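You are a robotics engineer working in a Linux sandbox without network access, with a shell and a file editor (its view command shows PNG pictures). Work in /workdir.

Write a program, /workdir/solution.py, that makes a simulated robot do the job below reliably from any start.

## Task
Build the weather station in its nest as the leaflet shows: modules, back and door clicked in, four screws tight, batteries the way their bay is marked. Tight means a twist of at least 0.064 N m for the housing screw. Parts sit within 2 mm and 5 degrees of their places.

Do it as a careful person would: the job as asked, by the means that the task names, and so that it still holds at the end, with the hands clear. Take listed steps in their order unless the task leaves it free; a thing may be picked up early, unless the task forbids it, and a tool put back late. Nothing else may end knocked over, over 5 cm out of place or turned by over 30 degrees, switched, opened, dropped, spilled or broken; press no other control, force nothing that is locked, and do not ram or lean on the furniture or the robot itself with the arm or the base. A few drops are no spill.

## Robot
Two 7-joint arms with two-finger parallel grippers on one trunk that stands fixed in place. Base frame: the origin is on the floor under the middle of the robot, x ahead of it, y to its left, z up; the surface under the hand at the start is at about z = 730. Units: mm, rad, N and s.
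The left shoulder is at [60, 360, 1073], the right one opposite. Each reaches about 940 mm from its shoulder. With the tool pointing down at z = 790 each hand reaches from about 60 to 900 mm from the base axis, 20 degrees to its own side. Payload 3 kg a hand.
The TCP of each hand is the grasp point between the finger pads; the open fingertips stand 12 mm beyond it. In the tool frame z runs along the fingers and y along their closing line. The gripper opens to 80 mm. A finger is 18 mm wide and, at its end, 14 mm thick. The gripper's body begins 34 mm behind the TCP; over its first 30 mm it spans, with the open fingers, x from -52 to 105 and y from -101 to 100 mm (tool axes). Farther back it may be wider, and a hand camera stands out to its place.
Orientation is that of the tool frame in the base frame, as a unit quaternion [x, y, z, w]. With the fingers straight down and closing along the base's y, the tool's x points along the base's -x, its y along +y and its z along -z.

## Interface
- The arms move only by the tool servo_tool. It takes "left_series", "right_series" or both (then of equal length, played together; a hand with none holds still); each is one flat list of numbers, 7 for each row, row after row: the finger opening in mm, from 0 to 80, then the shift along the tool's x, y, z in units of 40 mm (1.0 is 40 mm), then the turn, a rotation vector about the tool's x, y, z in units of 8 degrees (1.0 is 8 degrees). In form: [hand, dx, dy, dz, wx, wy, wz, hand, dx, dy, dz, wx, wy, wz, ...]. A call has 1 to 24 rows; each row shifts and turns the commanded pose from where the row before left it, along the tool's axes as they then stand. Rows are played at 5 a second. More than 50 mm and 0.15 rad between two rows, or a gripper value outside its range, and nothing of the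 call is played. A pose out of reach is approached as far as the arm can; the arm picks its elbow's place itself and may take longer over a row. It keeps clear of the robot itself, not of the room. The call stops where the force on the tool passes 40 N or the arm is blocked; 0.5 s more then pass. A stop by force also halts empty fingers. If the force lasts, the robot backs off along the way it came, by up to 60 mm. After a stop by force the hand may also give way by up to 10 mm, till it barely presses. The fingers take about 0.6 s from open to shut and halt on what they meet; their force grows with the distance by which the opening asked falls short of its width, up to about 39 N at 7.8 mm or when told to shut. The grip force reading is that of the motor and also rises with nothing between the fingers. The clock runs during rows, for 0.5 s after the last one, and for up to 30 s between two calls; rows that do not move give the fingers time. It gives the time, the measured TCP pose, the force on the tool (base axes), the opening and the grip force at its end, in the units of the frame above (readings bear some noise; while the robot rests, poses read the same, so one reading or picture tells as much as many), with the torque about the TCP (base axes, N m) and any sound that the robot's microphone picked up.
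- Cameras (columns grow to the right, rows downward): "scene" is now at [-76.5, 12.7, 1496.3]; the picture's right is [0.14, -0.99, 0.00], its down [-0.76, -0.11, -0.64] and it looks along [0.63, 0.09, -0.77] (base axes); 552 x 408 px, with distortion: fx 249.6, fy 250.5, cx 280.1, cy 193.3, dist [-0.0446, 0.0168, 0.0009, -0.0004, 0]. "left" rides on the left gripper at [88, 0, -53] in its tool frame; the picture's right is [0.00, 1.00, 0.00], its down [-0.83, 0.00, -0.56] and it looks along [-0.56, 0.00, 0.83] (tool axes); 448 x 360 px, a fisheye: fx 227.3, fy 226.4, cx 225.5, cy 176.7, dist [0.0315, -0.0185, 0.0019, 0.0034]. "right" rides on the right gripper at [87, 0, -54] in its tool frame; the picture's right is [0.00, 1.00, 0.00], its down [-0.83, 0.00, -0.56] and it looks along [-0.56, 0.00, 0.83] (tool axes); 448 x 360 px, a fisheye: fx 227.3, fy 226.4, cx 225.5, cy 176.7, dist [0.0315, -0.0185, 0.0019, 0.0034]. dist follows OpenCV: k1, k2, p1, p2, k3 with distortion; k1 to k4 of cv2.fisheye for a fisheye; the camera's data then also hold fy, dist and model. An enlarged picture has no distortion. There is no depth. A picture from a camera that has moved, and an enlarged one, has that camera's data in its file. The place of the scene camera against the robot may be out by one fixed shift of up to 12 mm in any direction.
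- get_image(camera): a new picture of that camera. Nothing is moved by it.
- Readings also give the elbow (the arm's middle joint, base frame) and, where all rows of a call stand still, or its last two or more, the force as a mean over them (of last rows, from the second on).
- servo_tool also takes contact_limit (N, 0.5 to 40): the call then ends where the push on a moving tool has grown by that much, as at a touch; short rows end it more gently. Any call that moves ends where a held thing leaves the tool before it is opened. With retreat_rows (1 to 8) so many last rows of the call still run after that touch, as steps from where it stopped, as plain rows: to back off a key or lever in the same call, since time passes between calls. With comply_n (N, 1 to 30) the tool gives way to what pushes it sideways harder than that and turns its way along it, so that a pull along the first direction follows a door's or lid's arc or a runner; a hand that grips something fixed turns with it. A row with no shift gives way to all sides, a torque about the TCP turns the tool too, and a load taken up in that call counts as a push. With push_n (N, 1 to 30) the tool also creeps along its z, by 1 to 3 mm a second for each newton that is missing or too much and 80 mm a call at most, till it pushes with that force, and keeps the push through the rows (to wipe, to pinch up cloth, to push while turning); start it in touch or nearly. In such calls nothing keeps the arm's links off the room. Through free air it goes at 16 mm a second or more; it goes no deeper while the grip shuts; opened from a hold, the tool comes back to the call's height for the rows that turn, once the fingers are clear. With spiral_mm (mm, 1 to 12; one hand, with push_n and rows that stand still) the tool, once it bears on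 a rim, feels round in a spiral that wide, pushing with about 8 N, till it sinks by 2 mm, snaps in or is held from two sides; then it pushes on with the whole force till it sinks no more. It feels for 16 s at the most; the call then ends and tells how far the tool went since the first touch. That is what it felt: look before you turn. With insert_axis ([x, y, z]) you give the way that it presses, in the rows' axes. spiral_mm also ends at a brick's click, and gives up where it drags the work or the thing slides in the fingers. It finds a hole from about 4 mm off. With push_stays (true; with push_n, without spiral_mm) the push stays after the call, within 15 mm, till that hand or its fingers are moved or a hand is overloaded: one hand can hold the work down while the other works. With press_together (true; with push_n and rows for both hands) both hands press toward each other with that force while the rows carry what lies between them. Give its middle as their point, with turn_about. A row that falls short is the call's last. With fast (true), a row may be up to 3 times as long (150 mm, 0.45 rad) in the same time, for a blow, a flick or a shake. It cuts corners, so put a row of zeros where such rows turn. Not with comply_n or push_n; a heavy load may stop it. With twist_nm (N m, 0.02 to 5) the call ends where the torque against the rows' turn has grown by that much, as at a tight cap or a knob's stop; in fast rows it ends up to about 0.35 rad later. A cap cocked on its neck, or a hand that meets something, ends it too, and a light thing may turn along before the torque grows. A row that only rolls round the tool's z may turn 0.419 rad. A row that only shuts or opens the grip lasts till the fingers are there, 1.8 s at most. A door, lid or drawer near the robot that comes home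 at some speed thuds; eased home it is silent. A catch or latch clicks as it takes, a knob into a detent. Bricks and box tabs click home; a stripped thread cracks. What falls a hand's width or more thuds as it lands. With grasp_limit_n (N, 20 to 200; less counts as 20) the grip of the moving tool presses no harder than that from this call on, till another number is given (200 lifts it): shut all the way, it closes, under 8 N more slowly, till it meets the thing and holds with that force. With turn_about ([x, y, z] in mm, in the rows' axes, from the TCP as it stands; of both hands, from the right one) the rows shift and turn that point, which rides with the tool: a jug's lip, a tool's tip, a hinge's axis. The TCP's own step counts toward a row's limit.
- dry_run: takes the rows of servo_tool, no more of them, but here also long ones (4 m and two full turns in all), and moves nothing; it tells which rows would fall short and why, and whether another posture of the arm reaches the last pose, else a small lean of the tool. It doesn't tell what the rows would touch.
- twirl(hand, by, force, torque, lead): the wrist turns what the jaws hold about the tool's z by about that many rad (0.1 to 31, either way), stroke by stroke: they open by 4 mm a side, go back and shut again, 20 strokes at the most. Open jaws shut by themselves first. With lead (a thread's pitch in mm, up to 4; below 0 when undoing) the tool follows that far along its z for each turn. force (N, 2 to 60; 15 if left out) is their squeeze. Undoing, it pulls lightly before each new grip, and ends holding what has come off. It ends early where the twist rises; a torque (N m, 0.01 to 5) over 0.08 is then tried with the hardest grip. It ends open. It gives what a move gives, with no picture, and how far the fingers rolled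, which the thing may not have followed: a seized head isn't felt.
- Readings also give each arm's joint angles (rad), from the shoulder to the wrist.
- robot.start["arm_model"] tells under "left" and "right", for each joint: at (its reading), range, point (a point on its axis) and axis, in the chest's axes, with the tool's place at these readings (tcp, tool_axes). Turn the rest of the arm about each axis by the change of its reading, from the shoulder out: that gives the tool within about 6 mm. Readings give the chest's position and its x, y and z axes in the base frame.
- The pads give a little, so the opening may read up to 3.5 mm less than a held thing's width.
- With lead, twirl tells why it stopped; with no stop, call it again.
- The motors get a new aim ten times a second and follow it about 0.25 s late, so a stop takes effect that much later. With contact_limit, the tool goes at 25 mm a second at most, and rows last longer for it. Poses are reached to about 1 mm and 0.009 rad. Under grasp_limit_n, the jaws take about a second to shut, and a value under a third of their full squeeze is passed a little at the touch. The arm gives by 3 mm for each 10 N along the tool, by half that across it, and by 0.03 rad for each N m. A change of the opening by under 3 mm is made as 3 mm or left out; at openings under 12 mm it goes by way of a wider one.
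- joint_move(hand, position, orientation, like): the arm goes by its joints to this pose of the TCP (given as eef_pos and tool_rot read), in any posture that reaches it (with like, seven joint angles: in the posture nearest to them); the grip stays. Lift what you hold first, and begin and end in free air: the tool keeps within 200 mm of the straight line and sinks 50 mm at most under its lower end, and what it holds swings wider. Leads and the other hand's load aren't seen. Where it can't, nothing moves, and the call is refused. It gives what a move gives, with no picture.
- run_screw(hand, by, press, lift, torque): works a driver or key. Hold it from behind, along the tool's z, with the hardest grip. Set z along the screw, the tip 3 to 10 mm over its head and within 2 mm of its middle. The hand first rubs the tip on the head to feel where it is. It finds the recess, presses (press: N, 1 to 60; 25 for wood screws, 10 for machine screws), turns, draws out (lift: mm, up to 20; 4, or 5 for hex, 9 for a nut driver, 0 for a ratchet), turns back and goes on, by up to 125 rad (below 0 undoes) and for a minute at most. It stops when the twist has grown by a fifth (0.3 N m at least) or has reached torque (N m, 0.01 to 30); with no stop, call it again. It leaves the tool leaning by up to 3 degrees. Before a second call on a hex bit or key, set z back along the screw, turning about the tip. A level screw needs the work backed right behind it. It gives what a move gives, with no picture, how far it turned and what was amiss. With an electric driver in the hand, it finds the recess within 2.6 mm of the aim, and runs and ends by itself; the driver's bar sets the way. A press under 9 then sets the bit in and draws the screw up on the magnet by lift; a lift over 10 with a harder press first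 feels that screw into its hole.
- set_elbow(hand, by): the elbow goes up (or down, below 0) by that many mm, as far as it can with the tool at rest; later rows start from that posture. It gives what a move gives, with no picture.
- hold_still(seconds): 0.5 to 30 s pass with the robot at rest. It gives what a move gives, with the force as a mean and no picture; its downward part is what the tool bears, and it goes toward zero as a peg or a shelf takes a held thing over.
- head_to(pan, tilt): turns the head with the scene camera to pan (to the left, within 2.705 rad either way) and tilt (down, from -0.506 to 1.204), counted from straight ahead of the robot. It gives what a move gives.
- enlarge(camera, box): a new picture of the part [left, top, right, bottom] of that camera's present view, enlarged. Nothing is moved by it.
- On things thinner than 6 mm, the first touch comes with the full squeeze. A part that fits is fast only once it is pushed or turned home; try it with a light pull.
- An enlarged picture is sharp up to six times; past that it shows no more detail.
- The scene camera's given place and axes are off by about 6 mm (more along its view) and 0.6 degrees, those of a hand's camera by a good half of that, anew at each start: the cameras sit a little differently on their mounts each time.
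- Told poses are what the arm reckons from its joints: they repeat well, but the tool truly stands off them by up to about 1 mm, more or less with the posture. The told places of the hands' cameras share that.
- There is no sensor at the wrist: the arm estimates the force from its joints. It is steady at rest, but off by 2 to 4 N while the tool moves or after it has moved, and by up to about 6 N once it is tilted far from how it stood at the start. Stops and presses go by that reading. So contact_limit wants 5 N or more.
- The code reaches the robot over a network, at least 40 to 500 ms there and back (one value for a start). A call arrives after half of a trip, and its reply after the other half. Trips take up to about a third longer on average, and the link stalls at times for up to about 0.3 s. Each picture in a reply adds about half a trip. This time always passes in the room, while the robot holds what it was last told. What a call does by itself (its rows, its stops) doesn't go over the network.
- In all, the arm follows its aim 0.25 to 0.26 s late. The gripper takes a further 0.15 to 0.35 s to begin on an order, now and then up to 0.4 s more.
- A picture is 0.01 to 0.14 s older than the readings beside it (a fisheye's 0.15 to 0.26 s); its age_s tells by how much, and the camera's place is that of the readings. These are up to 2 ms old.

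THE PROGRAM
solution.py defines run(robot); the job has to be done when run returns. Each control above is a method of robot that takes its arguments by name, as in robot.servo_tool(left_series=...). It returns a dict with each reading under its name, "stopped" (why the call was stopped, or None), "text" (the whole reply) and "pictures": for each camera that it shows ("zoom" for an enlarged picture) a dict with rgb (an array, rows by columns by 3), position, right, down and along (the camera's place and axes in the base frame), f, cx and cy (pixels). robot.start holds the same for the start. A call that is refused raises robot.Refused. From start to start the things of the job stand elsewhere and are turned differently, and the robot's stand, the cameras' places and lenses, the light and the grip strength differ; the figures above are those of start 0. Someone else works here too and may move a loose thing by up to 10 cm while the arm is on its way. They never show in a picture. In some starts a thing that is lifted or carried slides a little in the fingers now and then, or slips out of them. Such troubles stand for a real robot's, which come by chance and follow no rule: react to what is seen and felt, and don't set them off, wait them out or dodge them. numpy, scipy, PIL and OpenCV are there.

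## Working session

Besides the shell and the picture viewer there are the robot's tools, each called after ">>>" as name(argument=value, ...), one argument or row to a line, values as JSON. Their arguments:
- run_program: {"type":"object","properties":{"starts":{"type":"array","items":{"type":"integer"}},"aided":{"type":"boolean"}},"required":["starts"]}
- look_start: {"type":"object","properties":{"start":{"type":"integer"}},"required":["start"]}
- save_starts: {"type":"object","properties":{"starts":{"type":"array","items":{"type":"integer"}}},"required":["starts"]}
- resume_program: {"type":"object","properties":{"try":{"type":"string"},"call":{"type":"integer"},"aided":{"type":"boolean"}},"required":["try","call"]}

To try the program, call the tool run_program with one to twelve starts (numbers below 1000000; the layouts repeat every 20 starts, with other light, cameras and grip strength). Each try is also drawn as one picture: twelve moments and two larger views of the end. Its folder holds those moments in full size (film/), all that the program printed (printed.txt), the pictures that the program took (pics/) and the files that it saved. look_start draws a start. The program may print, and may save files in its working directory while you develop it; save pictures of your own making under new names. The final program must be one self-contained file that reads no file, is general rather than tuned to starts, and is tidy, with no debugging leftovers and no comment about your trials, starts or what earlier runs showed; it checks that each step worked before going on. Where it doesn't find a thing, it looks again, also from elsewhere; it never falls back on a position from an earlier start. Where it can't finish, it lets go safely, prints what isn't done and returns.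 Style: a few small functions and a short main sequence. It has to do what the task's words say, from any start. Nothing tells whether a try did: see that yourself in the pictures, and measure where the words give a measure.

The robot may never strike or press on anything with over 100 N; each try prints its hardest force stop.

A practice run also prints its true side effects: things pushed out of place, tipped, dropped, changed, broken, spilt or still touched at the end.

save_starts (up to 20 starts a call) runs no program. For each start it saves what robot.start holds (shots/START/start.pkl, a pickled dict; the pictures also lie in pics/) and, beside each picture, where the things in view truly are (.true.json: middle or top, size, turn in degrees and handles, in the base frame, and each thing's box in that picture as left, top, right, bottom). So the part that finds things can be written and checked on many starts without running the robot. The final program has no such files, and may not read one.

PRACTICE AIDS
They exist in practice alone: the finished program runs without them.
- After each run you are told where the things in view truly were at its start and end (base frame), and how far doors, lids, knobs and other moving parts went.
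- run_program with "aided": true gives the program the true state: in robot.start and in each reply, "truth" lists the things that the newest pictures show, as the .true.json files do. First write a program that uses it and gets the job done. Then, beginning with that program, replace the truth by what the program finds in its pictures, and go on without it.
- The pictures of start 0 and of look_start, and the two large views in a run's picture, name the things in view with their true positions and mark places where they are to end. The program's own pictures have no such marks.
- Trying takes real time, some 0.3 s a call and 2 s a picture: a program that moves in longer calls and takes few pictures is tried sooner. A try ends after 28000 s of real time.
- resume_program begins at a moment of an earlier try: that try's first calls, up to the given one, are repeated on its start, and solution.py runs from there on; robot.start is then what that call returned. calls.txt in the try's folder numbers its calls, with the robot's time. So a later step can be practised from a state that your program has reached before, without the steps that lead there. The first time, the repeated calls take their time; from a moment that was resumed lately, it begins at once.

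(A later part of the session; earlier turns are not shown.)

```bash
cd /workdir && cat src/e_robot.py && cat src/f_find.py
```

```text
# ------------------------------------------------- the robot

TIP = 12.0
TABLE = 730.0
MAT = TABLE + 8
CLEAR = TABLE + 63


def camera_of(picture):
    camera = at(*picture["position"])
    camera[:3, :3] = Rotation.from_matrix(np.c_[picture["right"], picture["down"], picture["along"]]).as_matrix()
    return camera


class Camera:
    """carrier gives the told pose of what the camera rides on.

    Told poses are put right by a correction in the camera's frame, and a shift that the carrier shares."""

    def __init__(self, robot, name, carrier):
        self.robot, self.name, self.carrier = robot, name, carrier
        self.lens = robot.get_image(camera=name)["pictures"][name]
        self.mount = inv(carrier()) @ camera_of(self.lens)
        self.shift, self.correction = np.eye(4), np.eye(4)
        self.gain = balance(self.lens["rgb"])

    def look(self, points, margin):
        """An enlarged view of these points, and of margin mm round them."""
        seen = apply(inv(self.shift @ self.carrier() @ self.mount @ self.correction), np.atleast_2d(points))
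        distance = norm(seen, axis=1, keepdims=True)
        if self.lens.get("model") == "fisheye":
            rays = seen[:, :2] / norm(seen[:, :2], axis=1, keepdims=True) * np.arccos(seen[:, 2:] / distance)
        else:
            rays = seen[:, :2] / seen[:, 2:]
        centre, size = np.array([self.lens["cx"], self.lens["cy"]]), np.array(self.lens["rgb"].shape[1::-1])
        low = np.clip(centre + self.lens["f"] * (rays - margin / distance).min(0), 0, size - 40)
        high = np.clip(centre + self.lens["f"] * (rays + margin / distance).max(0), low + 40, size)
        picture = self.robot.enlarge(camera=self.name, box=[int(v) for v in (*low, *high)])["pictures"]["zoom"]
        return View(tones(balanced(picture["rgb"], self.gain)), self.shift @ camera_of(picture) @ self.correction,
                    picture["f"], (picture["cx"], picture["cy"]))


@dataclass
class Load:
    """A held part, and its pose in the tool frame: now, and as it was gripped."""
    part: Part
    grip: Grip
    pose: np.ndarray
    gripped: np.ndarray = None

    @property
    def slip(self):
        """Where the fingertips ought to be on the part, seen from where they are."""
        return at(z=-TIP) @ self.pose @ self.grip.tips

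    def corners(self):
        return apply(self.pose, corners_of(self.part.shape))


class Arm:
    def __init__(self, cell, name, side):
        self.cell, self.name, self.side = cell, name, side
        self.shoulder = np.array([60, 360 * side, 1073])
        self.camera = Camera(cell.robot, name, self.told_pose)
        self.jaws, self.load, self.posture = min(self.width, 80), None, None

    def reading(self, name):
        return self.cell.reply[f"{self.name}_{name}"]

    def told_pose(self):
        pose = at(*self.reading("eef_pos"))
        pose[:3, :3] = Rotation.from_quat(self.reading("tool_rot")).as_matrix()
        return pose

    @property
    def pose(self):
        return self.camera.shift @ self.told_pose()

    @property
    def width(self):
        return self.reading("opening")

    @property
    def other(self):
        return self.cell.arms[self.side > 0]

    @property
    def wound_up(self):
        """Whether the shoulder's joints have drifted far from the posture that they first had at home."""
        return bool(self.posture) and abs(self.reading("joint angles")[2] - self.posture[2]) > 0.6

    @property
    def wrist(self):
        """How far the wrist is turned from the middle of its range, counted as a yaw."""
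        return self.side * (np.degrees(self.reading("joint angles")[6]) + 45)

    def bearing(self, tool):
        dx, dy, _ = tool[:3, 3] - self.shoulder
        return np.degrees(np.arctan2(dy, dx))

    def easy_yaw(self, tool):
        """The yaw in the middle of the wrist's range, with the tool at this place."""
        return self.bearing(tool) - 45 * self.side

    def twist(self, tool):
        return abs(wrap(yaw_of(tool) - self.easy_yaw(tool)))

    def stretch(self, tool):
        """How far the arm's wrist is from its shoulder."""
        wrist = apply(tool, [0, 0, -207]) - self.shoulder
        along = wrist @ tool[:3, 2]
        return np.hypot(along, norm(wrist - along * tool[:3, 2]) - 88)

    def outline(self):
        """Corners of the fingertips, then points round the gripper's body."""
        body = rect(104, 202) + rect(104, 70) + rect(50, 60, 80)
        return np.vstack([prism("", rect(18, self.jaws + 28), TIP).corners, prism("", body, -34).corners])

    def reaches(self, tool, margin=0):
        """Whether the tool gets there, clear of the mat, the walls, and the leaflet and tall boxes behind the mat."""
        x, y, z = (apply(tool, self.outline()) - (*self.cell.station[:2, 3], TABLE)).T
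        room = np.minimum(195 + 0.78 * z, 212 + np.maximum(y + 405, 0)) - margin
        return 220 < self.stretch(tool) < 712 and (x < room).all() and abs(y + 40).max() < 650 and z[4:].min() > 16

    def within_reach(self, tool):
        """That pose, moved toward the middle of the arm's room till the tool gets there."""
        inward = np.r_[(430, 250 * self.side) - tool[:2, 3], 0]
        nearer = [at(*inward * share) @ tool for share in np.linspace(0, 1, 100)]
        return next((tool for tool in nearer if self.reaches(tool, 15)), nearer[-1])

    def overhang(self, tool):
        """How far the hand, turned like this, and its load hang below the TCP."""
        corners = np.vstack([self.outline(), self.load.corners()]) if self.load else self.outline()
        return -(corners @ tool[2, :3]).min()

    def clear_height(self, tool):
        return CLEAR + self.overhang(tool)

    def over(self, tool):
        """That pose, raised to the height at which hand and load clear the work."""
        return at(z=self.clear_height(tool) - tool[2, 3]) @ tool

    def play(self, rows, **options):
        series = [float(value) for row in rows for value in (self.jaws, *row)]
        return self.cell.call("servo_tool", **{self.name + "_series": series}, **options)

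    def move(self, *goals, unwind=False):
        """Goes through these poses in straight lines; with unwind, to the last one the wrist's easy way round."""
        def station(pose, yaw_near):
            lean, yaw = lean_and_yaw(pose @ DOWN)
            return np.r_[pose[:3, 3], lean[:2], wrap(yaw, yaw_near)]

        path = [station(self.pose, self.easy_yaw(self.pose) + self.wrist)]
        for goal in goals:
            end = station(goal, path[-1][5])
            if unwind and abs(end[5] - self.easy_yaw(goal)) > 186:
                end = station(goal, self.easy_yaw(goal))
            way = end - path[-1]
            rows = int(max(norm(way[:3]) / 45, (norm(way[3:5]) + abs(way[5])) / 8.3)) + 1
            path += list(np.linspace(path[-1], end, rows + 1)[1:])
        poses = [at(*p[:3]) @ turn(*p[3:5]) @ turn(z=p[5]) @ DOWN for p in path]
        steps = [inv(a) @ b for a, b in zip(poses, poses[1:])]
        rows = [np.r_[step[:3, 3] / 40, rotvec(step) / 8] for step in steps] + [np.zeros(6)] * min(len(steps), 3)
        options = dict(contact_limit=30) if self.cell.wary else {}
        for k in range(0, len(rows), 24):
            if stopped := self.play(rows[k:k + 24], **options)["stopped"]:
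                self.cell.wary |= "force" in stopped
                raise Trouble(f"the {self.name} hand was stopped: {stopped}")

    def is_at(self, goal):
        error = inv(goal) @ self.pose
        return norm(error[:3, 3]) < 4 and norm(rotvec(error)) < 2

    def go(self, *goals, unwind=False):
        """Moves, and makes sure that the hand arrives."""
        self.move(*goals, unwind=unwind)
        for _ in range(4):
            if not self.is_at(goals[-1]):
                self.move(goals[-1])
        if not self.is_at(goals[-1]):
            raise Trouble(f"the {self.name} hand fell short of its aim")

    def rise(self):
        if (missing := self.clear_height(self.pose) - self.pose[2, 3]) > 5:
            self.go(at(z=missing) @ self.pose)

    def in_the_open(self, tool):
        """That pose, moved away from what stands behind the work, and with a load also from the bench's edge."""
        x = tool[0, 3] - self.cell.station[0, 3]
        return at(x=np.clip(x, -100 if self.load else None, 95) - x) @ tool

    def fly(self, goal):
        """Goes to a pose over the top of the work; far moves and turns are made in the open."""
        self.rise()
        start, level = self.pose, max(self.clear_height(self.pose), self.clear_height(goal), goal[2, 3])
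        path = [at(z=max(level - start[2, 3], 0)) @ start, at(z=level - goal[2, 3]) @ goal, goal]
        if norm(rotvec(inv(start) @ goal)) > 10 or norm((goal - start)[:2, 3]) > 80 or self.twist(goal) > 150:
            path[1:2] = map(self.in_the_open, path)
        self.go(*[b for a, b in zip([start] + path, path) if not np.allclose(a, b)] or [goal], unwind=True)

    def travel(self, goal):
        if not self.other.load:
            self.other.park()
        self.fly(goal)

    def park(self):
        """Takes the hand out of the way, a load not beyond the mat, and unwinds the shoulder there."""
        home = self.in_the_open(hand_at((380, (330 if self.load else 520) * self.side, 950), -30 * self.side))
        if not self.is_at(home):
            self.fly(home)
        self.posture = self.posture or list(self.reading("joint angles"))
        if self.wound_up:
            with contextlib.suppress(self.cell.robot.Refused):
                self.cell.call("joint_move", hand=self.name, position=self.reading("eef_pos"),
                               orientation=self.reading("tool_rot"), like=self.posture)

    def lower(self, goal, start, up=UP):
        """Goes in short steps from start mm before the goal to it; gives how far before it the hand was held up."""
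        self.go(at(*up * start) @ goal)
        for height in np.linspace(start, 0, int(start / 3.5) + 2)[1:]:
            self.move(at(*up * height) @ goal)
            left = (self.pose - goal)[:3, 3] @ up
            if left > height + 2:
                break
        if left > height + 1:
            self.move(at(*up * (left - height)) @ self.pose)
        return left

    def press(self):
        """Pushes harder by steps till a catch clicks, easing off whatever would drag the work sideways."""
        start = self.pose
        for options in [dict(push_n=force) for force in (8, 14, 20, 25, 30, 30)] + [{}, {}]:
            if not self.cell.clicked:
                force = np.array(self.reading("contact_force"))
                dx, dy, _ = ((start - self.pose)[:3, 3] + 0.15 * force) @ start[:3, :3]
                self.play([np.array([dx, dy, 0 if options else 1.2, 0, 0, 0]) / 40] + [np.zeros(6)] * 5, **options)

    def roll(self, angle, step):
        rows = int(abs(angle) / step) + 1
        self.play([np.array([0, 0, 0, 0, 0, angle / rows / 8])] * rows)

    def grip(self, jaws):
        self.jaws = jaws
        self.play([np.zeros(6)])

    def holds(self):
        return bool(self.load) and self.width > 0.6

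    def close_on(self, part, grip, pose):
        """Shuts the fingers, which centre the part and square it up, and notes how it then lies in them."""
        self.grip(0)
        slip = Load(part, grip, inv(self.pose) @ pose).slip
        held = at(slip[0, 3], 0, slip[2, 3] + TIP) @ turn(y=rotvec(slip)[1]) @ inv(grip.tips)
        self.load = Load(part, grip, held, held)
        if not max(0.75 * grip.width - 1, 0.6) < self.width < grip.opening - 6:
            self.release()
            raise Trouble(f"the {part.name} was not gripped")

    def release(self):
        self.load = None
        self.grip(min(self.width + 10, 80))

    def look(self, points, margin):
        view = self.camera.look(points, margin)
        view.hide(fingers(self.width), self.pose)
        return view

    def check_load(self, *details):
        """Measures how the part really lies in the fingers, looking closely at these points of it.

        Tells whether that is known; of a tiny part, which shows little, the grip itself tells enough."""
        load, shape = self.load, self.load.part.shape
        if not self.holds():
            raise Trouble(f"the {load.part.name} has slipped out")
        views = [self.look(apply(self.pose @ load.pose, points), 12) for points in (corners_of(shape), *details)]
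        for view in views:
            view.camera = self.camera.mount @ self.camera.correction
        slides = [at(), at(z=5), at(z=10), turn(x=2), turn(x=-2), turn(y=4), turn(y=-4), turn(y=12), turn(y=-12)]
        guesses = [load.gripped] + [slide @ load.pose for slide in slides if not is_tiny(shape)]
        pose, quality = best_fit(views, shape, guesses, np.array([0.4, 0.2, 1.2, 0.4, 2, 0.6]))
        if clear := quality > (0.5 if is_tiny(shape) else 0.35):
            load.pose = pose
        return clear or is_tiny(shape)


class Cell:
    """The robot, and what it knows of the workplace."""

    def __init__(self, robot):
        self.robot, self.clicked, self.wary, self.placing = robot, False, False, None
        self.station = self.nest = at(570, 0, TABLE + 15)
        self.seated, self.blocked, self.last_seen, self.first_taken = [], [], {}, {}
        self.call("head_to", pan=0, tilt=0.8)
        self.head = Camera(robot, "scene", at)
        self.arms = [Arm(self, "left", 1), Arm(self, "right", -1)]

    def call(self, tool, **arguments):
        self.reply = getattr(self.robot, tool)(**arguments)
        self.clicked |= "snap" in self.reply["text"]
        return self.reply

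    def park(self):
        for arm in sorted(self.arms, key=lambda arm: -arm.pose[2, 3]):
            arm.park()
# ------------------------------------------------- finding things

def square(middle, half):
    return np.array([(*corner, 0) for corner in rect(2 * half, 2 * half)]) + middle


def middle_of(shape, pose):
    return apply(pose, extent(shape)[0])


def in_nest(cell, points, margin=0):
    return (abs(apply(inv(cell.station), points)[..., :2]) < (50 + margin, 125 + margin)).all(-1)


def hover(arm, point, yaw, extra=0.0, aside=np.eye(4)):
    """Brings the hand over a point, or as near to that as it gets."""
    tool = hand_at((*point[:2], 0), yaw) @ aside
    arm.travel(arm.within_reach(at(z=arm.clear_height(tool) + extra) @ tool))


def feel_level(arm, station):
    """How much higher than expected the shut fingers meet the nest's plate."""
    tool = hand_at(apply(station, (-48, 40, TIP + 1.3)), 0)
    arm.grip(0)
    arm.travel(at(z=50) @ tool)
    excess = arm.lower(at(z=-6) @ tool, 15) - 6
    arm.rise()
    return excess


def spot_station(cell):
    cell.park()
    view = cell.head.look(square(cell.station[:3, 3], 330), 0)
    return best_match(view, NEST, [cell.station @ turn(z=yaw) for yaw in range(-40, 41, 4)], 220)


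def get_bearings(cell):
    """Finds the station, and corrects each camera and hand so that all of them have it at the same place."""
    seen = cell.station = spot_station(cell)
    for arm in cell.arms:
        arm.grip(60)
        hover(arm, cell.station[:3, 3], 0, 130)
        view = arm.look(apply(cell.station, corners_of(NEST)), 50)
        rough = best_match(view, NEST, [cell.station @ turn(z=yaw) for yaw in range(-6, 7, 2)], 60)
        views = [view for yaw in (0, -90, -180) for view in close_views(arm, FRONT, rough, yaw * arm.side)]
        correction, station = calibrate(views, rough)
        if fit(views, FRONT, station, np.ones(6))[1] < 0.5:
            raise Trouble("the station is not seen clearly")
        if arm is cell.arms[0]:
            cell.station = cell.nest = station
        excess = feel_level(arm, station) * UP
        arm.camera.correction = arm.camera.correction @ at(*excess @ views[0].camera[:3, :3]) @ correction
        arm.camera.shift = at(*(cell.station - station)[:3, 3] - excess) @ arm.camera.shift
    cell.head.shift = at(*(cell.station - seen)[:3, 3]) @ cell.head.shift


@dataclass
class Sighting:
    """What is seen of a part, where, and how sure that is."""
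    shape: list
    pose: np.ndarray
    score: float = 0.0

    @property
    def middle(self):
        return middle_of(self.shape, self.pose)


def likeliest(sightings, count):
    """The best of these that lie apart."""
    best = []
    for new in sorted(sightings, key=lambda sighting: -sighting.score):
        if len(best) < count and all(norm((new.middle - old.middle)[:2]) > 8 for old in best):
            best.append(new)
    return best


def leeway(shape):
    """How far a guess at a loose thing may be out. A tiny one shows too little to tell its height and slant."""
    return np.array([4, 4, 0.1, 0.3, 0.3, 8] if is_tiny(shape) else [4, 4, 3, 3, 3, 6])


def sightings(cell, view, part, spots, reach, fallen):
    """Where round the spots the view seems to show a loose part of this kind.

    One that may have fallen may lie any way up, and on the station."""
    view = copy.deepcopy(view)
    view.hide(FLOOR, at(*cell.station[:3, 3]))
    for other, pose in cell.seated:
        if other is part:
            view.hide(part.shape, cell.station @ pose)
    for name, other in cell.last_seen.items():
        if name != part.name:
            view.hide(other.shape, other.pose)
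    rests, places = part.rests or resting(part.shape, 0), [(*spot[:2], MAT) for spot in spots]
    if fallen:
        rests = rests + resting(part.shape, *part.tumbles)
        places += [(x, y, z + dz) for x, y, z in places if in_nest(cell, (x, y, z), reach) for dz in (14, 28, 42)]
    else:
        view.image[view.draw(NEST, cell.station)[0] == 0] = np.nan
    found = []
    for shape, rest in rests:
        yaws = range(0, 360, 4 if is_long(shape) else 10)
        matches = [Sighting(shape, pose, score) for place in places for score, pose in
                   search(view, shape, [at(*place) @ turn(z=yaw) @ rest for yaw in yaws], reach)]
        for seen in likeliest(matches, 25):
            on_station = fallen and in_nest(cell, seen.middle, 10) and part is not door
            seen.score *= 0.8 if on_station and not is_tiny(shape) else aloneness(view, shape, seen.pose)
            found += [seen] * (shape is not RACKED or not on_station)
    if fallen and part is door:
        traces = trace(view, DOOR, [cell.station @ at(z=35) @ turn(z=yaw) for yaw in range(0, 180, 4)], 115)
        on_back = [Sighting(DOOR, pose, score) for score, pose in traces if in_nest(cell, pose[:3, 3], -12)]
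        found += likeliest(on_back, 4)
    found = sorted(found, key=lambda seen: -seen.score)[:12]
    for seen in found:
        seen.score *= np.sqrt(fit([view], seen.shape, seen.pose, np.array([3, 3, 3, 4, 4, 6]), (3, 2, 1.2, 0.8))[1])
    return found


def likely_spots(cell, part, fallen):
    """Where the part was last, then where the head's camera seems to show it, then all over the bench.

    That camera hardly shows a tiny part, which is first looked for in front of the station."""
    if part.name in cell.last_seen:
        yield cell.last_seen[part.name].middle
        del cell.last_seen[part.name]
    tiles = [apply(cell.station, (x, y, -7)) for y in (0, -220, 220, -440, 440) for x in (-110, 110)]
    if is_tiny(part.shape):
        yield tiles[0]
    cell.park()
    views = [cell.head.look(square(tile, 115 + extent(part.shape)[1]), 0) for tile in tiles]
    found = [seen for view, tile in zip(views, tiles) for seen in sightings(cell, view, part, [tile], 115, fallen)]
    yield from [seen.middle for seen in likeliest(found, 3)] + tiles


def close_views(arm, shape, pose, yaw):
    """Two views of a thing, or of each end of a long one, with the hand turned as it will work there."""
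    corners, middle = corners_of(shape), extent(shape)[0]
    length = np.eye(3)[np.ptp(corners, axis=0).argmax()] * (np.ptp(corners, axis=0).max() / 2 - 25)
    views = []
    for spot in apply(pose, [middle - length, middle + length] if is_long(shape) else [middle]):
        for extra, aside in ((20, at(-55, 25)), (0, at())):
            hover(arm, spot, yaw, extra, aside)
            views.append(arm.look(spot, 48))
    return views


def varied(shape, pose, moves):
    pivot = at(*middle_of(shape, pose))
    return [pivot @ move @ inv(pivot) @ pose for move in moves]


def identify(views, guess, eye):
    """Checks in close views what was seen from the eye; it may lie higher or lower, and aslant unless it is tiny."""
    shape, middle = guess.shape, guess.middle
    sight = (middle - eye) / (middle - eye)[2]
    tilts = [(0, 0)] if is_tiny(shape) else [(0, 0), (14, 0), (-14, 0), (0, 14), (0, -14)]
    moves = [at(*dz * sight) @ turn(*tilt) for tilt in tilts for dz in (0, -8, 8, 4, -4)]
    pose, quality = best_fit(views, shape, varied(shape, guess.pose, moves), leeway(shape))
    if is_tiny(shape):
        alone = np.mean([aloneness(view, shape, pose) for view in views])
        return Sighting(shape, pose, 1.7 * quality * alone + min(guess.score, 0.3) / 2)
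    moves = [at(), at(4), at(-4), at(0, 4), at(0, -4), turn(z=12), turn(z=-12)]
    for _ in range(2):
        pose = best_fit(views, shape, varied(shape, pose, moves), leeway(shape))[0]
    return Sighting(shape, pose, agreement(views, shape, pose))


def is_real(cell, seen):
    """Whether a sighting is sure enough, and lies on the bench or the nest and not in them.

    Little else passes for a long thing, so less is asked of that."""
    corners = apply(seen.pose, corners_of(seen.shape))
    ground = np.where(in_nest(cell, corners), cell.station[2, 3], TABLE)
    return seen.score > (0.33 if is_long(seen.shape) else 0.5) and (corners[:, 2] > ground - 4).all()


def look_round(cell, part, spot, fallen, thorough):
    """The part if it lies near this spot, and views of what lies round it."""
    arm = min(cell.arms, key=lambda arm: norm(spot - arm.shoulder))
    aside = -70 * arm.side * thorough
    hover(arm, spot, arm.bearing(at(*spot)) + aside, 90)
    wide = arm.look(square(spot, 115 + extent(part.shape)[1]), 0)
    guesses = [cell.last_seen[part.name]] if part.name in cell.last_seen else []
    guesses += sightings(cell, wide, part, patch(spot, 80, 80).reshape(-1, 3), 42, fallen)
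    least, count = (0.04, 5) if thorough else (0.08, 3)
    for guess in likeliest([guess for guess in guesses if guess.score > least], count):
        views = close_views(arm, guess.shape, guess.pose, arm.bearing(at(*guess.middle)) + aside)
        rivals = [identify(views, rival, wide.camera[:3, 3]) for rival in guesses
                  if norm((rival.middle - guess.middle)[:2]) < 12]
        if sure := [seen for seen in rivals if is_real(cell, seen)]:
            seen = max(sure, key=lambda seen: seen.score + 0.06 * seen.pose[2, 2] * (not is_tiny(seen.shape)))
            cell.last_seen[part.name] = Sighting(seen.shape, seen.pose)
            for view in [wide, *views]:
                view.hide(seen.shape, seen.pose)
            return seen, [wide, *views]


def find(cell, part):
    """Searches the bench; a second search is made from another side, and follows up fainter signs."""
    for thorough in (False, True):
        fallen = thorough or part.name in cell.first_taken
        for spot in likely_spots(cell, part, fallen):
            if found := look_round(cell, part, spot, fallen, thorough):
                return found
    raise Lost(f"no {part.name} is to be found")


def locate(arm, seat, yaw):
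    """Measures the seat's base from where the hand will work; gives the seat's pose."""
    cell, base = arm.cell, seat.base
    guess = cell.station @ base.pose
    shape, pose = (base.shape, guess) if is_long(seat.part.shape) else (seat.part.shape, guess @ seat.pose)
    views = close_views(arm, shape, pose, yaw)
    pose, quality = fit(views, base.shape, guess, np.array([3, 3, 1.5, 0.2, 0.2, 1]))
    if quality < 0.3:
        cell.station = spot_station(cell)
        raise Trouble("the station is not where it was")
    cell.station = pose @ inv(base.pose)
    return pose @ seat.pose
```

```bash
cd /workdir && cat src/a_poses.py src/b_shapes.py && cat dev/x_misplace.py && cat dev/lg.sh && ls
```

```text
import contextlib
import copy
import itertools
from dataclasses import dataclass

import cv2
import numpy as np
from scipy.ndimage import gaussian_filter1d
from scipy.spatial.transform import Rotation

inv, norm = np.linalg.inv, np.linalg.norm


class Trouble(Exception):
    """A step did not work out, and may be tried again."""


class Lost(Exception):
    """The job can't go on."""


# ------------------------------------------------- poses: 4x4, in mm and degrees

def at(x=0.0, y=0.0, z=0.0):
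    T = np.eye(4)
    T[:3, 3] = x, y, z
    return T


def turn(x=0.0, y=0.0, z=0.0):
    """A rotation, given by its rotation vector."""
    T = np.eye(4)
    T[:3, :3] = Rotation.from_rotvec([x, y, z], degrees=True).as_matrix()
    return T


def nudge(six):
    return at(*six[:3]) @ turn(*six[3:])


def rotvec(T):
    return Rotation.from_matrix(T[:3, :3]).as_rotvec(degrees=True)


def apply(T, points):
    return np.asarray(points, float) @ T[:3, :3].T + T[:3, 3]


def wrap(angle, middle=0.0):
    return (angle - middle + 180) % 360 - 180 + middle


def lean_and_yaw(T):
    """Splits a rotation into a yaw and a following lean about a level axis."""
    axis = np.cross([0, 0, 1], T[:3, 2])
    lean = axis / (norm(axis) + 1e-9) * np.degrees(np.arctan2(norm(axis), T[2, 2]))
    rest = turn(*-lean) @ T
    return lean, np.degrees(np.arctan2(rest[1, 0], rest[0, 0]))


def yaw_of(tool):
    return lean_and_yaw(tool @ DOWN)[1]


def hand_at(point, yaw):
    """The tool pointing down; at yaw 0 it closes along y, its camera toward the robot."""
    return at(*point) @ turn(z=yaw) @ DOWN


DOWN = turn(y=180)
UP = np.array([0.0, 0.0, 1.0])


# ------------------------------------------------- what things look like
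# A shape is a list of convex solids of one colour each. Its frame is the station's (y along
# it toward the battery bay, z up), with the origin in the middle of its underside.

COLOURS = dict(black=(44, 44, 46), grey=(90, 88, 89), white=(213, 215, 216), steel=(144, 146, 147),
               brass=(172, 170, 149), copper=(184, 134, 85), orange=(137, 79, 46), red=(166, 80, 79),
               pink=(230, 173, 189), yellow=(230, 186, 92), green=(48, 100, 63), blue=(54, 77, 144),
               zinc=(112, 118, 130), nickel=(125, 123, 120), cream=(216, 212, 200), mat=(125, 162, 195),
               wood=(218, 190, 152), mirror=(np.nan,) * 3)
SPREADS = dict(black=(0.3, 0.25), white=(0.2, 0.08), nickel=(0.22, 0.1), cream=(0.16, 0.08), mat=(0.4, 0.065),
               wood=(0.4, 0.065))
BENCH = "mat", "wood", "cream"


@dataclass
class Solid:
    colour: str
    corners: np.ndarray


def prism(colour, outline, *levels):
    return Solid(colour, np.array([(x, y, z) for z in levels for x, y in outline], float))


def lathe(colour, *rings, squareness=2.0):
    """A round solid, or a squarish one, through rings of (radius, z)."""
    section = np.array(disc(1)) / norm(disc(1), squareness, axis=1, keepdims=True)
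    return Solid(colour, np.array([(x, y, z) for radius, z in rings for x, y in radius * section]))


def tin(outline, bottom, top):
    """A metal body: its sides mirror what is near, so only its top has a known look."""
    return [prism("mirror", outline, bottom, top), prism("steel", outline, top)]


def rect(width, length, x=0.0, y=0.0):
    return [(x + i * width / 2, y + j * length / 2) for i in (-1, 1) for j in (-1, 1)]


def disc(radius, x=0.0, y=0.0):
    return [(x + radius * np.cos(a), y + radius * np.sin(a)) for a in np.arange(24) * np.pi / 12]


def mirrored(half):
    return [(side * x, y) for x, y in half for side in (-1, 1)]


def socket(colour, width, length, y):
    """The four walls on the board round a module of this size."""
    walls = [rect(width + 4, 1.5, 0, y + side * (length / 2 + 1.25)) for side in (-1, 1)]
    walls += [rect(1.5, length + 4, side * (width / 2 + 1.25), y) for side in (-1, 1)]
    return [prism(colour, wall, 1.6, 5.3) for wall in walls]


def corners_of(shape):
    return np.vstack([solid.corners for solid in shape])


HOLES = [(-28, -96), (28, -96), (-18, 106), (18, 106)]
CASE = mirrored([(6, -117.4), (17, -116.1), (29, -113.4), (40.5, -109.3), (42.3, -106.3), (29.3, 112.2),
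                 (28.2, 116.2), (23, 117.5)])
PANEL = mirrored([(24.9, -76.8), (17.4, 76.8)])

FRONT = ([prism("grey", CASE, 3, 13.7)] + [prism("grey", disc(3.8, *hole), 14, 31.9) for hole in HOLES]
         + [prism("yellow", disc(2.85, *hole), 31.9) for hole in HOLES])
NEST = [prism("white", rect(111, 259), -2.6, 0)] + FRONT
FLOOR = [prism("black", rect(130, 1600, -273), -15)]
GLASS = [prism("mirror", PANEL, 0, 3), prism("black", PANEL, 3), prism("pink", rect(42.2, 5.2, 0, -71.6), 3),
         prism("white", rect(14.1, 30.1, 0, -35), 3)]
BACKLIGHT = [prism("white", PANEL, 0, 3), prism("yellow", rect(43.8, 6.1, 0, -74.2), 3)]
SPEAKER = [prism("brass", disc(13), 0, 2.8), *tin(disc(7.4), 2.8, 13), prism("black", disc(4.9), 13)]
BOARD = [prism("green", rect(55, 146), 0, 1.6), prism("black", rect(12, 12, 0, 55), 1.6, 2.4),
         *socket("white", 14, 14, -56), *socket("white", 30, 18, -28.1), *socket("black", 40, 12, 1),
         *tin(rect(18, 18, 0, 26), 1.6, 11.5)]
PRESSURE = [prism("black", rect(13.8, 13.8), 0, 7.8), prism("red", rect(13.8, 13.8), 7.8, 9.3),
            *tin(disc(3), 9.3, 11.5)]
RADIO = [prism("black", rect(29.8, 17.8), 0, 6.2), prism("blue", rect(29.8, 17.8), 6.2, 7.7),
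         *tin(rect(11, 10, -6.5), 7.7, 10.8), prism("mirror", rect(6, 17, 9), 7.7, 14)]
KEYS = [prism("orange", rect(39.4, 11.8), 0, 12.6)] + [prism("orange", rect(6, 6, 9.75 * k - 14.6), 12.6, 20.5)
                                                       for k in range(4)]
BACK = [prism("grey", CASE, 0, 22.2), prism("white", rect(34.1, 50.2, 0, -51.9), 24),
        prism("black", rect(39, 59.8, 0, 67), 24)] + [prism("black", disc(2.3, *hole), 24) for hole in HOLES]
SCREW = [lathe("zinc", (1.15, 0), (1.9, 0.9), (1.9, 11.8)), lathe("zinc", (3.5, 11.8), (3.5, 15), (2.8, 16))]
RACKED = [prism("nickel", disc(1.9), 7, 11.8), Solid("nickel", SCREW[1].corners)]
BATTERY = [prism("black", disc(7.1), -24.6, 7.7), prism("copper", disc(7.1), 7.7, 23.1),
           prism("mirror", disc(7.1), -24.6), prism("mirror", disc(7.1), 23.1), prism("mirror", disc(2.7), 23.1, 25.3)]
DOOR = [prism("grey", rect(37.8, 58.9), 0, 2), prism("grey", rect(2.5, 24), 2, 6)]
DRIVER = [lathe("black", (0.6, 0), (2.6, 4), (2.6, 14)), prism("steel", disc(2.75), 14, 103),
          lathe("yellow", (11, 103), (12.4, 106), (12.6, 112), (12.3, 126), squareness=2.6),
          lathe("grey", (12.3, 126), (15.5, 145), (15.9, 155), (15.9, 187), squareness=2.6),
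          lathe("yellow", (15.9, 187), (15.7, 196), (12.2, 201), (7, 203), squareness=2.6)]


def fingers(opening):
    """What the hand itself hides from its camera, in the tool frame."""
    pads = [rect(19, 16, 0, side * (opening / 2 + 7.5)) for side in (-1, 1)]
    arms = [rect(24, 36, 0, side * (opening / 2 + 23)) for side in (-1, 1)]
    return ([prism("black", pad, -8, 12.5) for pad in pads] + [prism("steel", arm, -34, -6) for arm in arms]
            + [prism("steel", rect(40, 200), -40, -33)])

_slant, _insert, _fasten = slant_in, insert, fasten
def _chance(p):
    return _S['rng'].random() < p
def slant_in(arm, goal):
    _slant(arm, goal)
    if _chance(.5) and not _S.get('hung%d' % _S['k']):
        _S['hung%d' % _S['k']] = True; _log('INJECTED hang'); arm.move(at(*-goal[:3, 2] * 2.5) @ arm.pose)
def insert(arm, goal):
    _insert(arm, goal)
    if arm.load.part is backlight and _chance(.3):
        _log('INJECTED shift'); arm.move(at(0, -4, 0) @ arm.pose)
def fasten(cell, seat):
    if _chance(.08):
        _log('INJECTED trouble'); raise Trouble('injected')
    return _fasten(cell, seat)
_wrap('brush_in', lambda r, arm, goal, tool: _log('  brushed'))
#!/bin/bash
# lg.sh RUN FROM TO : log lines between two call numbers
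grep -v "try q\|head matches" /workdir/runs/$1/log.txt | sed 's/ state .*//' | awk -v a=${2:-0} -v b=${3:-99999} '{n=substr($1,2)+0; if(n>=a&&n<=b)print}' | cut -c1-${4:-200}
build.py
dev
pics
runs
shots
solution.py
src
src_bak1
src_bak2
src_bak3
src_bak4
src_bak5
src_bak6
start0
truth.txt
```

```bash
cd /workdir && ls runs | tail -14 && dev/lg.sh 065_start526 1330 1430 220
```

```text
062_start511
064_start506
065_start512
065_start513
065_start514
065_start515
065_start516
065_start517
065_start518
065_start519
065_start521
065_start524
065_start526
065_start530
#1334 2051s   identify right DRIVER s0.00 q0.69 [ 466.5 -210.3  743.5] lean[-86.7   0.4] yaw-167.8 TRUE d=[-1.   1.1 -3.6] yaw-90.0 tilt0
#1334 2051s   identify right DRIVER s0.30 q0.69 [ 466.5 -210.3  743.5] lean[-86.7   0.4] yaw-168.5 TRUE d=[-1.   1.  -3.6] yaw-90.0 tilt0
#1336 2058s     joint_move right  [380.5, -521.0, 948.8] F [-0.9, 0.4, 1.8] T [-0.04, -0.16, 0.03] 
#1338 2062s MOUNT 12 battery
#1351 2073s   hand matches 0.48[ 733. -151.] 0.09[ 767. -146.] 0.09[ 849. -117.] 0.06[849. -58.]
#1355 2077s   identify right BATTERY s0.48 q0.77 [ 733.4 -151.3  745. ] lean[ 33.  -84.1] yaw-69.8 TRUE d=[-0.9  0.5  0. ] yaw-158.0 tilt0
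#1359 2083s   fit locate BACK q0.88 moved [0.4 0.4 1.5] [-0.2 -0.1  0.1] [617.7 -23.7 756.2] lean[0.1 0.2] yaw-0.0 TRUE d=[-0.3  0.3  0.2] yaw-90.0 tilt0
#1359 2083s  TAKE battery fit right pitch 0 placer right twist 41 stretch 627 open 24 cost 0.6 crowd 0.00
#1364 2090s   fit take BATTERY q0.81 moved [-0.1 -0.1 -0.3] [-0.4 -0.3  0.1] [ 733.3 -151.4  744.7] lean[ 33.1 -84.1] yaw-69.3 TRUE d=[-1.   0.5 -0.3] yaw-158.0 tilt0
#1376 2102s   lower right left -0.2 err [ 0.8  0.5 -0.2] [-0.3 -0.1  0.1] [ 734.1 -150.8  754.8] lean[-0.3 -0.1] yaw22 F [-0.2, -1.1, 0.2]
#1377 2103s   gripped right battery fit w 12.9 slip [ 1.   0.  -0.2] [ 0.  -0.5  0. ]
#1379 2105s   fit check_load BATTERY q0.67 moved [ 0.6 -0.   0.2] [-0.   6.6 -0.4]
#1379 2105s     slip [ 1.8 -0.   0. ] [-0.   6.1 -0.4] w 12.9 TRUE d=[-1.6 -0.4 -0.8] yaw-158.0 tilt0
#1381 2108s   fit check_load BATTERY q0.91 moved [-0.1 -0.3 -0.6] [ 0.   0.6 -0.2]
#1381 2108s     slip [ 1.  -0.3 -0.8] [-0.   0.1 -0.2] w 12.9 TRUE d=[-0.1 -0.3  0.5] yaw-106.0 tilt14
#1388 2116s   lower right left 0.2 err [ 0.1 -0.2  0.2] [ 0.1  0.2 -0.1] [608.5  44.5 794.3] lean[7.3 0.3] yaw90 F [-0.7, 0.1, 1.8]
#1389 2117s INJECTED hang
#1400 2129s   lower right left 0.9 err [-0.8  0.9  0.3] [-0.  -0.3 -0.3] [607.8  74.7 799.2] lean[-0.  -0.3] yaw90 F [0.5, 1.9, -0.2]
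#1400 2129s   brushed
#1405 2136s   lower right left 11.2 err [-0.  -0.2 11.2] [-0.1 -0.  -0.2] [610.6  42.5 801. ] lean[0.  0.1] yaw-0 F [0.4, -0.9, -0.6]
#1406 2138s     servo_tool right 8 [612.0, 42.4, 800.7] F [-0.1, -2.0, 7.4] T [-0.01, -0.02, -0.09] 
#1407 2140s     servo_tool right 14 [611.9, 42.6, 800.6] F [0.3, -1.6, 13.6] T [0.07, -0.01, -0.1] 
#1408 2142s     servo_tool right 20 [611.8, 42.7, 800.4] F [0.3, -1.5, 19.9] T [0.18, -0.03, -0.11] 
#1409 2144s     servo_tool right 25 [611.6, 42.8, 800.3] F [0.3, -1.1, 24.6] T [0.25, -0.07, -0.11] 
#1410 2145s     servo_tool right 30 [611.7, 42.8, 800.2] F [-1.3, -1.2, 29.6] T [0.32, -0.02, -0.13] 
#1411 2147s     servo_tool right 30 [611.7, 42.8, 799.7] F [-0.1, -1.3, 30.9] T [0.33, -0.04, -0.1] 
#1413 2150s NOT FAST
#1413 2150s PRINT Trying again: the battery is not fast in its seat.
#1418 2155s MOUNT 12 battery
#1421 2164s   hand matches 0.25[618.  33.] 0.22[605.  44.] 0.19[632.   9.] 0.18[599.  49.]
#1425 2168s   identify left BATTERY s1.00 q0.55 [607.9  42.7 777.9] lean[107.4   1.4] yaw1.2 TRUE d=[-0.1 -0.6  0.8] yaw-89.0 tilt17
#1425 2168s   identify left BATTERY s0.22 q0.40 [607.2  43.2 778.7] lean[110.3  10.3] yaw8.4 TRUE d=[-0.8 -0.2  1.6] yaw-89.0 tilt17
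#1425 2168s   identify left BATTERY s0.18 q0.38 [594.2  53.4 796.7] lean[84.6 -4.3] yaw-2.2 TRUE d=[-13.8  10.   19.7] yaw-89.0 tilt17
#1427 2178s  TAKE battery shift left pitch 0 placer None twist 14 stretch 553 open 23 cost 16.1 crowd 0.88
```

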